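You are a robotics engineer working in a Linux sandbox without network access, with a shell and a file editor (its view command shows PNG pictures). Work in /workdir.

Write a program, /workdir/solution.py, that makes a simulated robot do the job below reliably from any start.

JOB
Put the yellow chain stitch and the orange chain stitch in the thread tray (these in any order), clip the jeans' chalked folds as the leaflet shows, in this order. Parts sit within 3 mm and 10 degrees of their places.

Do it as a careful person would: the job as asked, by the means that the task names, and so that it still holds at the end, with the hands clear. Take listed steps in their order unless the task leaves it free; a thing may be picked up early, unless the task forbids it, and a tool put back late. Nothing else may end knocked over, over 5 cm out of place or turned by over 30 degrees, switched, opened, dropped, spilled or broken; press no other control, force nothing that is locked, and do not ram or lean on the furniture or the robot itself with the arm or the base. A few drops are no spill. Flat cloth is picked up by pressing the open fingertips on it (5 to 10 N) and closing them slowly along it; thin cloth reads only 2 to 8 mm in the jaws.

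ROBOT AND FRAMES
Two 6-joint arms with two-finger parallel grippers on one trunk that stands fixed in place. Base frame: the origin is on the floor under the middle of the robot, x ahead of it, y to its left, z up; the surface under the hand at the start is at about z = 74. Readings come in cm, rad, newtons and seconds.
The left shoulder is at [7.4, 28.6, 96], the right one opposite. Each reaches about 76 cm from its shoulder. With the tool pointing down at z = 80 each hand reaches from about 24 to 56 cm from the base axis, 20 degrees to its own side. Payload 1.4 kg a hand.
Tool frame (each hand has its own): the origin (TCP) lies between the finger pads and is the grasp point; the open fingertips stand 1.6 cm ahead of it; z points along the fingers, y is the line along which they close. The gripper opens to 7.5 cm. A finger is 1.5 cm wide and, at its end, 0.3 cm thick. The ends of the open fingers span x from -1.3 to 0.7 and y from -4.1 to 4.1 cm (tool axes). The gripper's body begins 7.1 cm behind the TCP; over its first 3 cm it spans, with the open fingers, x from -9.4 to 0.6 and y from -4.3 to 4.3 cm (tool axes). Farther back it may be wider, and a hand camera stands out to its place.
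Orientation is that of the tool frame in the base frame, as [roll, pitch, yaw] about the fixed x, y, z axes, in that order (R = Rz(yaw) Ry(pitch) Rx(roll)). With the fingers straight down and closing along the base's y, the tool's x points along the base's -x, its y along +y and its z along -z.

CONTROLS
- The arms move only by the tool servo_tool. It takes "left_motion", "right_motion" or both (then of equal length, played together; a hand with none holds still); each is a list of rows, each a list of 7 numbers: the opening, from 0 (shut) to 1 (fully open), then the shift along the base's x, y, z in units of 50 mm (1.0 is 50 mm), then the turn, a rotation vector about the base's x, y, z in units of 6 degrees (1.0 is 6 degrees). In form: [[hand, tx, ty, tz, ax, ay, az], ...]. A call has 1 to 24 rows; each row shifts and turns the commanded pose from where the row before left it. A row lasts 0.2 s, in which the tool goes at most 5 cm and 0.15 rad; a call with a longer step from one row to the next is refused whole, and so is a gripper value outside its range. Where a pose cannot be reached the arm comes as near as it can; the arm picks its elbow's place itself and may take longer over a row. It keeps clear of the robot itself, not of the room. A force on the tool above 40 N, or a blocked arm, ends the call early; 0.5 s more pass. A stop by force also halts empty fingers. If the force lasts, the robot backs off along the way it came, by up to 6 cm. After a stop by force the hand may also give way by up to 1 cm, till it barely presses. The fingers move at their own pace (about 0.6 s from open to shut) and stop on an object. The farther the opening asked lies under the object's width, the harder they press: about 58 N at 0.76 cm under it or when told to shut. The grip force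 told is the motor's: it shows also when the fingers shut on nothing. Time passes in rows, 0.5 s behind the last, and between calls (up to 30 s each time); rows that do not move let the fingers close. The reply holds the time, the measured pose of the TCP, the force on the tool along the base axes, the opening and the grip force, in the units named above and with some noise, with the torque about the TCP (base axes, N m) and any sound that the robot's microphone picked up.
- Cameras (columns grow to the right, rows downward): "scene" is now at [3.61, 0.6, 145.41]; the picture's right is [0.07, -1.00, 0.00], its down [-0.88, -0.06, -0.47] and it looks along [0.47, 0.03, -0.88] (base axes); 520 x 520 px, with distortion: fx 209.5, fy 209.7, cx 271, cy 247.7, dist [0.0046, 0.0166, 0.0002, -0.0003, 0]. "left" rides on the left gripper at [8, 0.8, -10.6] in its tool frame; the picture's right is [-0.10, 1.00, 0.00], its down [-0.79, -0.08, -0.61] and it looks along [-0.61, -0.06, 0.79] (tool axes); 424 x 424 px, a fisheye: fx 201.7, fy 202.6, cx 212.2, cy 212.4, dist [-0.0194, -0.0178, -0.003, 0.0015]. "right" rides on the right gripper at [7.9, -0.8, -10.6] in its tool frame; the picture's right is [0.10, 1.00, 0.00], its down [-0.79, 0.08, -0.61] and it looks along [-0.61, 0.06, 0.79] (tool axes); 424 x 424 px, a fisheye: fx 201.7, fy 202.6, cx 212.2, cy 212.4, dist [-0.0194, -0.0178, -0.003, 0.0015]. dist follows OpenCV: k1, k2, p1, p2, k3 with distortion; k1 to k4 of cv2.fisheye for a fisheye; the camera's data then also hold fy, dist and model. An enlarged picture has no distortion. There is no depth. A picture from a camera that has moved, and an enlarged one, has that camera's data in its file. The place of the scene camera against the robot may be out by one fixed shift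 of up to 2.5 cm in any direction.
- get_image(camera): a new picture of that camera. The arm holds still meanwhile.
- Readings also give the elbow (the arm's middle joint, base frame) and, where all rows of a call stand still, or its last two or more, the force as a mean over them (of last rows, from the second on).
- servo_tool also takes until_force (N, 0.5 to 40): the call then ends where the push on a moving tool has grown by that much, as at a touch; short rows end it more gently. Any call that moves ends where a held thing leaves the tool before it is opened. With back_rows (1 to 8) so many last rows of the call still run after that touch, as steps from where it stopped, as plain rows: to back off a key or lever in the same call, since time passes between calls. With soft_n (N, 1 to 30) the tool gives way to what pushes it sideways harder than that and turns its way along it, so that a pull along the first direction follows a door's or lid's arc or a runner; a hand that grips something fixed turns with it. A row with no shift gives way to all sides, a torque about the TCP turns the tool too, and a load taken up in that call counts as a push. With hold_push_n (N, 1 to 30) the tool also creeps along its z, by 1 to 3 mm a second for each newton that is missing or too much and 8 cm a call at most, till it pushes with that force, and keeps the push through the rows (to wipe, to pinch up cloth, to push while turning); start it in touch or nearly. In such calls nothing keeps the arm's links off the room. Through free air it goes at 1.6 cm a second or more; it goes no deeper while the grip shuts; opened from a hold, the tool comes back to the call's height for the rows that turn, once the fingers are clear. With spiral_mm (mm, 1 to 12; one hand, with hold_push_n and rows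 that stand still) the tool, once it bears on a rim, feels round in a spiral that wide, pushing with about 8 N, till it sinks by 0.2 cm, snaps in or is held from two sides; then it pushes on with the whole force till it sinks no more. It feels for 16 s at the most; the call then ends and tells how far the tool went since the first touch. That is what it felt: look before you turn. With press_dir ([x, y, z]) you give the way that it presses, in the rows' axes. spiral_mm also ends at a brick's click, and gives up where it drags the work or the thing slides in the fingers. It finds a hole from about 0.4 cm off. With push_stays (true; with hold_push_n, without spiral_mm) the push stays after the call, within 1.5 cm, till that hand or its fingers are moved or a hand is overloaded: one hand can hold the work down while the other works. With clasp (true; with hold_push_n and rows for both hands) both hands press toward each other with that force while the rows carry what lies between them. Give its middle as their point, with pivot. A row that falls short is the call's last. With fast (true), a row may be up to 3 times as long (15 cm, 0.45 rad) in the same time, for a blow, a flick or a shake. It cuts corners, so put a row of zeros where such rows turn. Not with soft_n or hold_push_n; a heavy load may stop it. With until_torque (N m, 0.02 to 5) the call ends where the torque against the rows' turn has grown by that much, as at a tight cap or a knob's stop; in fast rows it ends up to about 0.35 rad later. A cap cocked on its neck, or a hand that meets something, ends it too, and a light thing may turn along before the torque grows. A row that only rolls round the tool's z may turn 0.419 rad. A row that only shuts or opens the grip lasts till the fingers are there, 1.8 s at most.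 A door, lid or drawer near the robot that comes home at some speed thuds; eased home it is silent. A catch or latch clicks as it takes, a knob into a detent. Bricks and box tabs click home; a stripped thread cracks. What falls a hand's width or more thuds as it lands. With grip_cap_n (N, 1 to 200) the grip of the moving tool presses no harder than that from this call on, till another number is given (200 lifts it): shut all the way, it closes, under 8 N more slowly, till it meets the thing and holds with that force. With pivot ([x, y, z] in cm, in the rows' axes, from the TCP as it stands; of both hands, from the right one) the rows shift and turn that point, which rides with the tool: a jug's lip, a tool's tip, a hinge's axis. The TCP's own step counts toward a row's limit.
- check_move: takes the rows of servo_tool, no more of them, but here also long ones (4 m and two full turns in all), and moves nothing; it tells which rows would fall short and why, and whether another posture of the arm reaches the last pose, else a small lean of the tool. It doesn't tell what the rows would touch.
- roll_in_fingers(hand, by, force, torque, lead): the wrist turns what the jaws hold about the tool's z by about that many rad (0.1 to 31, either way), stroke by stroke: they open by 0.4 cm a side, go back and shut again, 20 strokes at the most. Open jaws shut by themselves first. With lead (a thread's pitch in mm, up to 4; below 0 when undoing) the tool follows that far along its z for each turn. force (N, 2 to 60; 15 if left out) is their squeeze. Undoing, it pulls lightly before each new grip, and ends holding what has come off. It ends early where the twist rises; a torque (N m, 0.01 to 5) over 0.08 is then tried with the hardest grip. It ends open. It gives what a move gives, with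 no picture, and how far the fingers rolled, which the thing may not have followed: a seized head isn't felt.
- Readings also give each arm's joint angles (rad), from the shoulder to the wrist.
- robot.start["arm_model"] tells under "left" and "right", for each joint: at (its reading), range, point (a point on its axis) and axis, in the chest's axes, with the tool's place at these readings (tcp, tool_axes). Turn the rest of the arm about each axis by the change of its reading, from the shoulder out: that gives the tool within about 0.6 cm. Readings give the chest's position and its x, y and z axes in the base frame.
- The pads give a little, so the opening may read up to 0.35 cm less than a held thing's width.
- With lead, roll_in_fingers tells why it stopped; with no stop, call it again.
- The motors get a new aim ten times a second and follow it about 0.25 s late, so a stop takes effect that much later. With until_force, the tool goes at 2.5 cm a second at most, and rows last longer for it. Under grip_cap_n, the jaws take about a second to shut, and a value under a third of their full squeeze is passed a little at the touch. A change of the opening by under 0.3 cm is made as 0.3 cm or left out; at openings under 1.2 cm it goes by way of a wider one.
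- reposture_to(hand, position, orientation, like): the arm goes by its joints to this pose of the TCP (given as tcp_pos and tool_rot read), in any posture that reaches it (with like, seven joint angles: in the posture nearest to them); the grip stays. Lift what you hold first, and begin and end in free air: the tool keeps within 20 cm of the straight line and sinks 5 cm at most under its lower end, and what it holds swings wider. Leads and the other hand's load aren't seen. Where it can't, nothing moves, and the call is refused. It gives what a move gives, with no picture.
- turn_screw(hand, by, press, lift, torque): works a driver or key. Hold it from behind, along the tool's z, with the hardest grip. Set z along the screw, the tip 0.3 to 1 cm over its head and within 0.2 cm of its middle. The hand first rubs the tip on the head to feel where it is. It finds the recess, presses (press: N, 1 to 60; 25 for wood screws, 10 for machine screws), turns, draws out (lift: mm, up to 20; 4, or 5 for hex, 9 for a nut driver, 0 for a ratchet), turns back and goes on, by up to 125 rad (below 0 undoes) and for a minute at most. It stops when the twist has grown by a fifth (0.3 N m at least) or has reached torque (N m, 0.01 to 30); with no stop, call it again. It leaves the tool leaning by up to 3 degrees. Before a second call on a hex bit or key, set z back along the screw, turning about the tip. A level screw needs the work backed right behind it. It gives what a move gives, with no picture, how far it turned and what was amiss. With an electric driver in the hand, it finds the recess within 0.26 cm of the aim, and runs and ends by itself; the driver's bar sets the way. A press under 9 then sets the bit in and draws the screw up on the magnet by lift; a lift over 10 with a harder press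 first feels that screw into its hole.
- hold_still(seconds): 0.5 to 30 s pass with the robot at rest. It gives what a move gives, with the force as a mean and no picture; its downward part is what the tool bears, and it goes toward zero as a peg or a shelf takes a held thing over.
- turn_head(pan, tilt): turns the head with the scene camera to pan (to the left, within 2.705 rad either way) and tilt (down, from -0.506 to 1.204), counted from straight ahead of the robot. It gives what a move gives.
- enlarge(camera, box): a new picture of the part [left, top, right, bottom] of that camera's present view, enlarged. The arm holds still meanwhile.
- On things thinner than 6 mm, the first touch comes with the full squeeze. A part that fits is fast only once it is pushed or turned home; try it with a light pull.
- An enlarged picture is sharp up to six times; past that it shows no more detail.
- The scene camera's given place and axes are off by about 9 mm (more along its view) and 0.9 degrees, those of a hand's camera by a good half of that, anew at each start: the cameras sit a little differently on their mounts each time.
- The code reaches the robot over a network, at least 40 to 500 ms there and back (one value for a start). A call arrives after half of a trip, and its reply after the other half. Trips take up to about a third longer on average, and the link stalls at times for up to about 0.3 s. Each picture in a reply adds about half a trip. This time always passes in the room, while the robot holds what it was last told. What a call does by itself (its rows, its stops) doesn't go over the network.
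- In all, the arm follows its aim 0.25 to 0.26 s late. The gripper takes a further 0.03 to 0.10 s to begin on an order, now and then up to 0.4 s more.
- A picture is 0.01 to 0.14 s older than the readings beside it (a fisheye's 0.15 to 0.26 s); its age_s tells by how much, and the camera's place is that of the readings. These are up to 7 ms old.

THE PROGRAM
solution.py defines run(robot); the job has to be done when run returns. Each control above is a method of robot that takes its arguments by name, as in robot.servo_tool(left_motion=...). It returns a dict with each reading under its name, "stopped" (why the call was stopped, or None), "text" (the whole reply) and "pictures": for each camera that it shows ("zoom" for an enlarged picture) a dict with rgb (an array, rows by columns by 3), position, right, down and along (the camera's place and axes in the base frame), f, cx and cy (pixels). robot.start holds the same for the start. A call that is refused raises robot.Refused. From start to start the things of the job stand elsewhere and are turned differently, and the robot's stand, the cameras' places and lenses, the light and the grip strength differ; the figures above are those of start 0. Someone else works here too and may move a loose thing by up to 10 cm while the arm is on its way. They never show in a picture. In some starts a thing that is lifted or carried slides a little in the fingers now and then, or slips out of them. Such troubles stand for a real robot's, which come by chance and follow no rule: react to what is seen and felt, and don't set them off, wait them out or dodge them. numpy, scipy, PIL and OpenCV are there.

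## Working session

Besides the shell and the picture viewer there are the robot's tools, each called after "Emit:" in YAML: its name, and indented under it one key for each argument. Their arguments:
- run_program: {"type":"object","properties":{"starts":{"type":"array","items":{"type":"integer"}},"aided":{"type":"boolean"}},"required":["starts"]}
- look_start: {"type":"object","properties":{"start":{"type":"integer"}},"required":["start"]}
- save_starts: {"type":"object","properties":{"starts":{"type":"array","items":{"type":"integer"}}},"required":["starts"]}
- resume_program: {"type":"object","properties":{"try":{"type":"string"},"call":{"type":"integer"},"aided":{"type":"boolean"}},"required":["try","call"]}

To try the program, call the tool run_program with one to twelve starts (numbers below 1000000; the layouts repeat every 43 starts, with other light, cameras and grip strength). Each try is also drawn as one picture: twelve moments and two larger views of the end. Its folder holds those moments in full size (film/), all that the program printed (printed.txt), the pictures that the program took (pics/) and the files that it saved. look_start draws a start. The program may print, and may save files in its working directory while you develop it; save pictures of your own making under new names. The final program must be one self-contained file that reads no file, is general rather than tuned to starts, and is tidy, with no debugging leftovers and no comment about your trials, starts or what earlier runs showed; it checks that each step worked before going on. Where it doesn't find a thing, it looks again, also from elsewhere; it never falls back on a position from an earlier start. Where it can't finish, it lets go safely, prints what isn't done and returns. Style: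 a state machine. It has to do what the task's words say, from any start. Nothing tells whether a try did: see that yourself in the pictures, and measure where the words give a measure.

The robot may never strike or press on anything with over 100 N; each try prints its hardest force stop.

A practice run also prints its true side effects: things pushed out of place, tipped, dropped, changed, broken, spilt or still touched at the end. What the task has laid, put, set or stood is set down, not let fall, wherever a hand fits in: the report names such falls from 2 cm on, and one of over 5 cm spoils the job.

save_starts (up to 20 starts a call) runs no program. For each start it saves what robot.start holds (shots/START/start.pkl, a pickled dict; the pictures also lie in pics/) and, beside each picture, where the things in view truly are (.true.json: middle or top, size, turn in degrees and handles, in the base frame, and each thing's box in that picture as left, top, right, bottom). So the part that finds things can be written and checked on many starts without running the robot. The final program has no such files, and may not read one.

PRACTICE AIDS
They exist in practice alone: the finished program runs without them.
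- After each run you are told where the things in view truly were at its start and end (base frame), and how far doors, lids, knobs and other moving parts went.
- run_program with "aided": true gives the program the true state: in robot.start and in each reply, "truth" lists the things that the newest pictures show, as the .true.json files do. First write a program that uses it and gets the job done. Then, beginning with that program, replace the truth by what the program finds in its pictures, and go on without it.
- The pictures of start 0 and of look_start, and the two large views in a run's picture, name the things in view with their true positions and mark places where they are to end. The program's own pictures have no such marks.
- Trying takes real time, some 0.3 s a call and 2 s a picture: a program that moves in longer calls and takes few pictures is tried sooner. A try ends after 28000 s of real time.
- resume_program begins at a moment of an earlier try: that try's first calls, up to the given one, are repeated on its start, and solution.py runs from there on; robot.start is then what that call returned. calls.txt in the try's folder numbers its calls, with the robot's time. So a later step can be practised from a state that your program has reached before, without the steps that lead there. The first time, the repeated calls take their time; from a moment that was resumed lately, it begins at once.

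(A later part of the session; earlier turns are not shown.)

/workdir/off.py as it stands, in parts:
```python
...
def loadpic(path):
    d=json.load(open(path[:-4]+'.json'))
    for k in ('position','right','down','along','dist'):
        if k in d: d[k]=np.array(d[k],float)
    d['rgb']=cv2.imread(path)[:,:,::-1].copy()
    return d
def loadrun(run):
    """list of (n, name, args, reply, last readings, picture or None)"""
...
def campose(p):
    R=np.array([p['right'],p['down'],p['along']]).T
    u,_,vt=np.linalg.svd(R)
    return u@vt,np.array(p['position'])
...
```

View /workdir/m1.png

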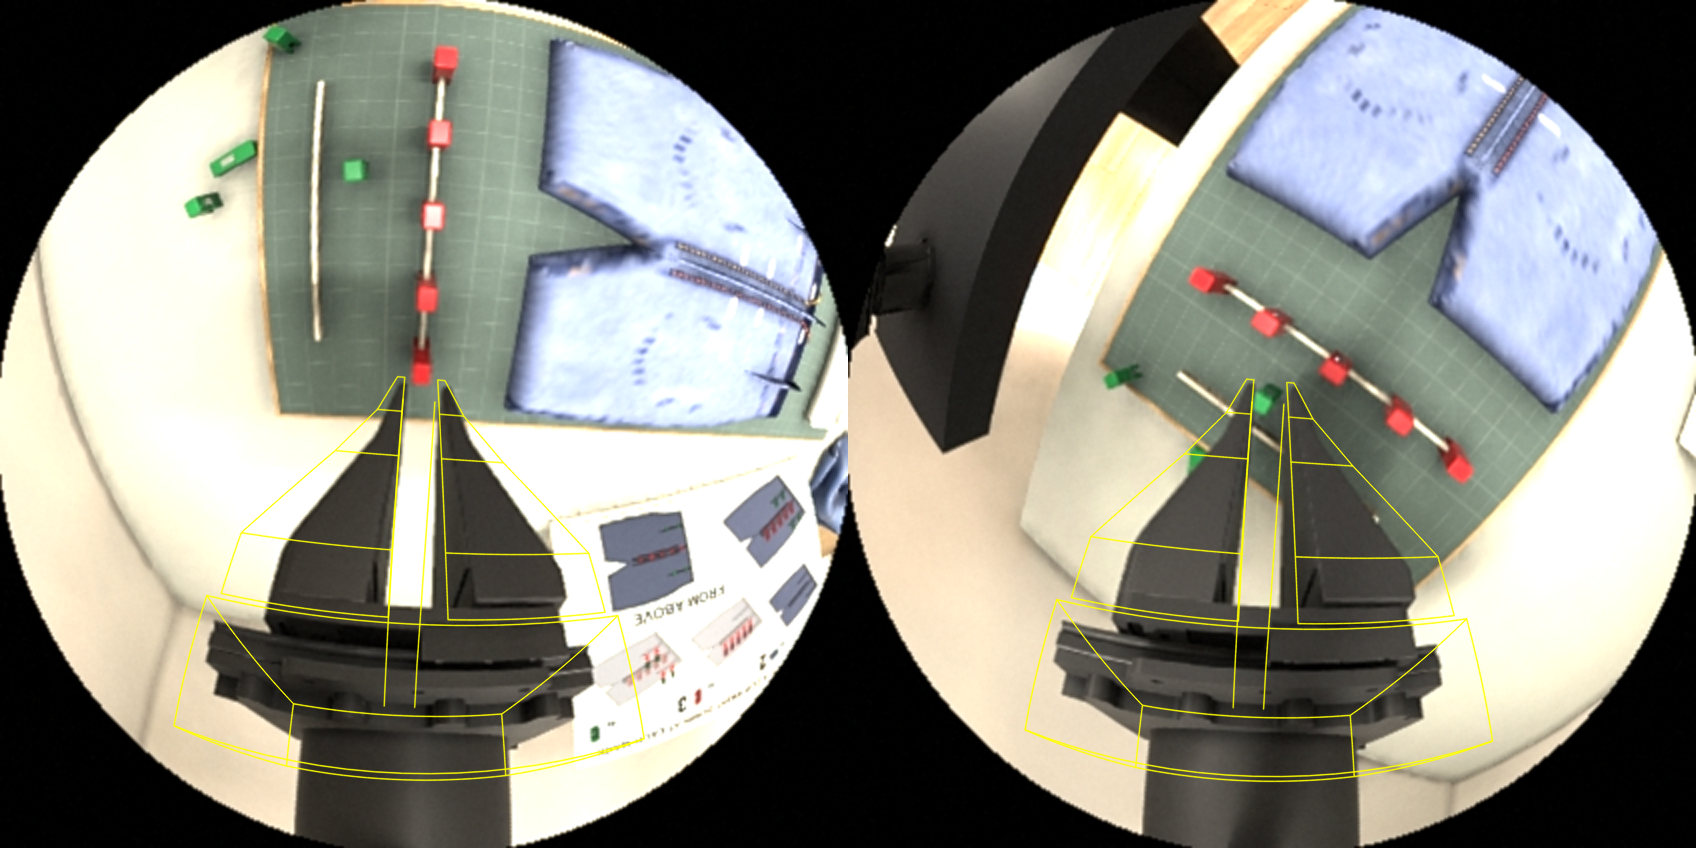

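```bash
cd /workdir; python3 - <<'E'
from off import *
np.set_printoptions(precision=3)
L=[e for e in loadrun('runs/004_start0') if e[-1]]
for e in L[28:52]:
    p=loadpic(e[-1]);h=e[2]['camera'];rd=e[4]
    if h=='scene':continue
    Rt=Rot.from_euler('xyz',rd[h+'_tool_rot']).as_matrix();R,t=campose(p)
    print(h,e[1][:3],Rt.T@(t-rd[h+'_tcp_pos']),np.degrees(Rot.from_matrix(Rt.T@R).as_rotvec()),t,rd[h+'_tcp_pos'],rd[h+'_tool_rot'])
d=pickle.load(open('shots/0/start.pkl','rb'));print({k:v for k,v in d['pictures']['left'].items() if k!='rgb'})
E
head -30 runs/008_start0/printed.txt; cat runs/008_start0/calls.txt | head -5
```

```text
left get [  7.984   0.7   -10.578] [-28.556 -31.381  91.887] [36.7  21.6  90.97] [45.47, 25.74, 81.91] [-3.134, 0.171, -2.62]
left enl [  7.984   0.7   -10.578] [-28.556 -31.381  91.887] [36.7  21.6  90.97] [45.47, 25.74, 81.91] [-3.134, 0.171, -2.62]
left get [  8.025   0.75  -10.551] [-28.542 -31.484  91.762] [37.04 10.71 93.44] [40.48, 18.03, 82.91] [3.138, 0.003, -1.922]
left enl [  8.025   0.75  -10.551] [-28.542 -31.484  91.762] [37.04 10.71 93.44] [40.48, 18.03, 82.91] [3.138, 0.003, -1.922]
left get [  7.947   0.679 -10.52 ] [-28.511 -31.322  91.883] [37.58 36.59 94.7 ] [45.58, 35.92, 84.22] [-3.142, 0.005, -3.141]
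left enl [  7.947   0.679 -10.52 ] [-28.511 -31.322  91.883] [37.58 36.59 94.7 ] [45.58, 35.92, 84.22] [-3.142, 0.005, -3.141]
left get [  7.895   0.714 -10.536] [-28.477 -31.349  91.851] [ 28.95  15.68 105.72] [35.42, 11.04, 95.21] [-3.138, 0.003, 2.614]
left enl [  7.895   0.714 -10.536] [-28.477 -31.349  91.851] [ 28.95  15.68 105.72] [35.42, 11.04, 95.21] [-3.138, 0.003, 2.614]
right get [  7.958  -0.779 -10.792] [-30.548 -27.674  81.178] [ 37.62 -19.82 102.77] [45.65, -18.93, 92.04] [3.134, 0.007, -3.138]
right enl [  7.958  -0.779 -10.792] [-30.555 -27.68   81.177] [ 37.62 -19.82 102.77] [45.65, -18.93, 92.04] [3.134, 0.007, -3.138]
right get [  7.98   -0.803 -10.762] [-30.591 -27.7    81.24 ] [ 27.55 -19.73  94.66] [35.43, -18.86, 83.83] [3.138, -0.009, -3.138]
right enl [  7.98   -0.803 -10.762] [-30.586 -27.699  81.24 ] [ 27.55 -19.73  94.66] [35.43, -18.86, 83.83] [3.138, -0.009, -3.138]
right get [  7.954  -0.753 -10.79 ] [-30.564 -27.78   81.201] [ 34.23 -19.7   91.55] [45.37, -18.89, 84.1] [3.138, 0.346, -3.14]
right enl [  7.954  -0.753 -10.79 ] [-30.566 -27.781  81.201] [ 34.23 -19.7   91.55] [45.37, -18.89, 84.1] [3.138, 0.346, -3.14]
right get [  7.894  -0.775 -10.785] [-30.531 -27.641  81.177] [ 40.12 -19.75  89.47] [52.36, -18.92, 84.11] [3.136, 0.526, -3.142]
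right enl [  7.894  -0.775 -10.785] [-30.528 -27.646  81.18 ] [ 40.12 -19.75  89.47] [52.36, -18.92, 84.11] [3.136, 0.526, -3.142]
right get [  7.95   -0.746 -10.757] [-30.668 -27.647  81.15 ] [ 37.08 -31.27  94.67] [40.46, -24.01, 83.93] [3.14, 0.002, -2.102]
right enl [  7.962  -0.765 -10.747] [-30.672 -27.633  81.137] [ 37.09 -31.29  94.66] [40.46, -24.01, 83.93] [3.14, 0.002, -2.102]
right get [  7.984  -0.814 -10.776] [-30.598 -27.624  81.118] [ 35.77 -17.53  94.65] [40.43, -23.99, 83.83] [-3.136, -0.005, 2.101]
right enl [  7.984  -0.814 -10.776] [-30.598 -27.624  81.118] [ 35.77 -17.53  94.65] [40.43, -23.99, 83.83] [-3.136, -0.005, 2.101]
right get [  7.972  -0.833 -10.715] [-30.56  -27.777  81.172] [ 41.09 -11.03  94.6 ] [40.5, -19.03, 83.89] [-3.138, 0.001, 1.398]
right enl [  7.97   -0.843 -10.715] [-30.559 -27.781  81.171] [ 41.08 -11.03  94.6 ] [40.5, -19.03, 83.89] [-3.138, 0.001, 1.398]
right get [  7.964  -0.806 -10.761] [-30.475 -27.689  81.142] [ 42.05 -11.13  94.8 ] [40.54, -19.02, 84.06] [-3.138, 0.003, 1.286]
right enl [  7.964  -0.806 -10.761] [-30.475 -27.689  81.142] [ 42.05 -11.13  94.8 ] [40.54, -19.02, 84.06] [-3.138, 0.003, 1.286]
{'position': array([ 18.92,   5.64, 107.85]), 'right': array([0.099, 0.995, 0.001]), 'down': array([ 0.784, -0.079,  0.615]), 'along': array([ 0.612, -0.06 , -0.788]), 'f': 201.7, 'cx': 212.2, 'cy': 212.4, 'fy': 202.6, 'dist': array([-0.019, -0.018, -0.003,  0.002]), 'model': 'fisheye', 'age_s': 0.233}
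1 t2.4 left at [31.96 33.12 95.19] err [-0.04  0.12  0.19] [ 0.2  -0.08  0.24] F [4.0, -0.8, 1.2] w 7.5 0.1 None []
2 t4.0 right at [ 30.53 -18.09  84.12] err [ 0.   -0.2   0.05] [ 0.17  0.32 -0.08] F [2.0, 1.1, 0.8] w 2.64 0.0 None []
3 t5.8 right at [ 30.77 -17.77  79.71] err [0.06 0.03 0.21] [0.2  0.22 0.01] F [-0.7, -0.9, 1.0] w 2.64 0.0 None []
4 t7.0 right at [ 30.7  -17.86  79.42] err [ 0.05 -0.03  0.13] [ 0.12 -0.08  0.06] F [0.3, -0.5, 0.7] w 2.64 0.0 None []
5 t8.3 right at [ 30.66 -17.84  79.44] err [-0.01 -0.07  0.07] [-0.09  0.07  0.19] F [-1.0, -0.2, 0.5] w 2.64 0.0 None []
     red fold clip [-10.  -25.   77.2] 0.0 0 [74.9, 79.5]
7 t10.5 right at [ 30.62 -18.17  79.43] err [-0.05 -0.4   0.06] [-0.97 -0.02  0.09] F [1.2, -0.7, 0.1] w 1.03 57.6 None []
     red fold clip [-10.1 -25.   77.2] 1.0 1 [74.9, 79.5]
9 t13.2 right at [ 30.53 -18.07  81.4 ] err [-0.09 -0.22 -0.24] [-0.66  0.1   0.01] F [0.0, -0.4, -0.4] w 1.03 57.8 None []
     red fold clip [-10.2 -24.8  79.2] 1.0 1 [76.9, 81.5]
11 t14.8 right at [ 30.26 -18.16  87.78] err [-0.16 -0.22 -0.2 ] [-0.56  0.    0.02] F [-0.7, -1.2, -2.4] w 1.03 58.2 None []
12 t18.1 right at [39.85  7.26 88.18] err [ 0.08 -0.05  0.17] [ 0.17 -0.19 -0.4 ] F [-5.7, -6.5, -1.0] w 1.01 58.5 None []
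13 t19.1 right at [39.79  7.26 84.62] err [ 0.04 -0.03  0.11] [-0.12 -0.09 -0.03] F [7.0, 8.6, 0.5] w 1.01 58.2 None []
14 t20.4 right at [39.8   7.22 84.53] err [ 0.1  -0.1   0.13] [-0.23 -0.18 -0.18] F [1.5, 1.1, 3.2] w 1.01 58.0 None []
15 t21.6 right at [39.77  7.24 84.53] err [ 0.12 -0.15  0.15] [-0.35 -0.26 -0.22] F [1.5, 1.0, 1.3] w 1.01 58.4 None []
     red fold clip [-0.3 -0.5 81.9] 90.0 2 [79.6, 84.3]
17 t23.8 right at [40.    7.42 84.12] err [0.35 0.03 0.34] [ 0.14 -0.86  0.06] F [0.7, 0.7, 2.1] w 1.01 58.1 None []
     red fold clip [-0.1 -0.4 81.5] 91.0 2 [79.2, 83.8]
19 t26.0 right at [40.01  7.43 83.59] err [0.36 0.04 0.41] [ 0.14 -1.03  0.03] F [-0.4, -0.4, -0.2] w 1.01 57.8 None []
20 t27.8 right at [40.04  7.38 83.08] err [ 0.39 -0.01  0.5 ] [ 0.14 -1.03  0.03] F [-0.1, -0.3, 1.5] w 1.01 57.1 None []
     red fold clip [ 0.  -0.4 80.5] 91.0 2 [78.1, 82.8]
22 t30.2 right at [40.04  7.4  82.63] err [0.39 0.01 0.65] [ 0.26 -1.03  0.03] F [2.1, 3.0, 2.8] w 1.01 58.4 None []
23 t31.9 right at [40.02  7.46 82.56] err [0.37 0.07 1.18] [ 0.37 -1.02  0.03] F [4.3, 5.2, 5.4] w 1.01 57.9 None []
     red fold clip [ 0.  -0.4 80. ] 90.0 2 [77.7, 82.3]
25 t34.2 right at [39.64  7.18 81.54] err [-0.01 -0.21  0.16] [-0.3  -0.04  0.11] F [-2.1, -2.4, 0.5] w 2.22 0.1 None []
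     red fold clip [ 0.  -0.4 80. ] 90.0 0 [77.7, 82.3]
27 t35.8 right at [39.64  6.3  87.7 ] err [-0.14  0.02 -0.31] [-0.21  0.21 -0.04] F [3.8, 4.9, 1.0] w 2.22 0.0 None []
     red fold clip [ 0.  -0.5 80. ] 90.0 0 [77.7, 82.3]
29 t39.6 right at [ 35.38 -17.84  83.95] err [-0.11 -0.01 -0.15] [0.01 0.27 0.51] F [4.3, 2.0, -0.9] w 2.62 0.2 None []
30 t41.4 right at [ 35.74 -17.75  79.56] err [0.09 0.01 0.05] [ 0.13 -0.08  0.27] F [3.1, 1.0, -0.1] w 2.62 0.1 None []
1 2.4 s servo_tool
2 4.0 s servo_tool
3 5.8 s servo_tool
4 7.0 s servo_tool
5 8.3 s servo_tool
```

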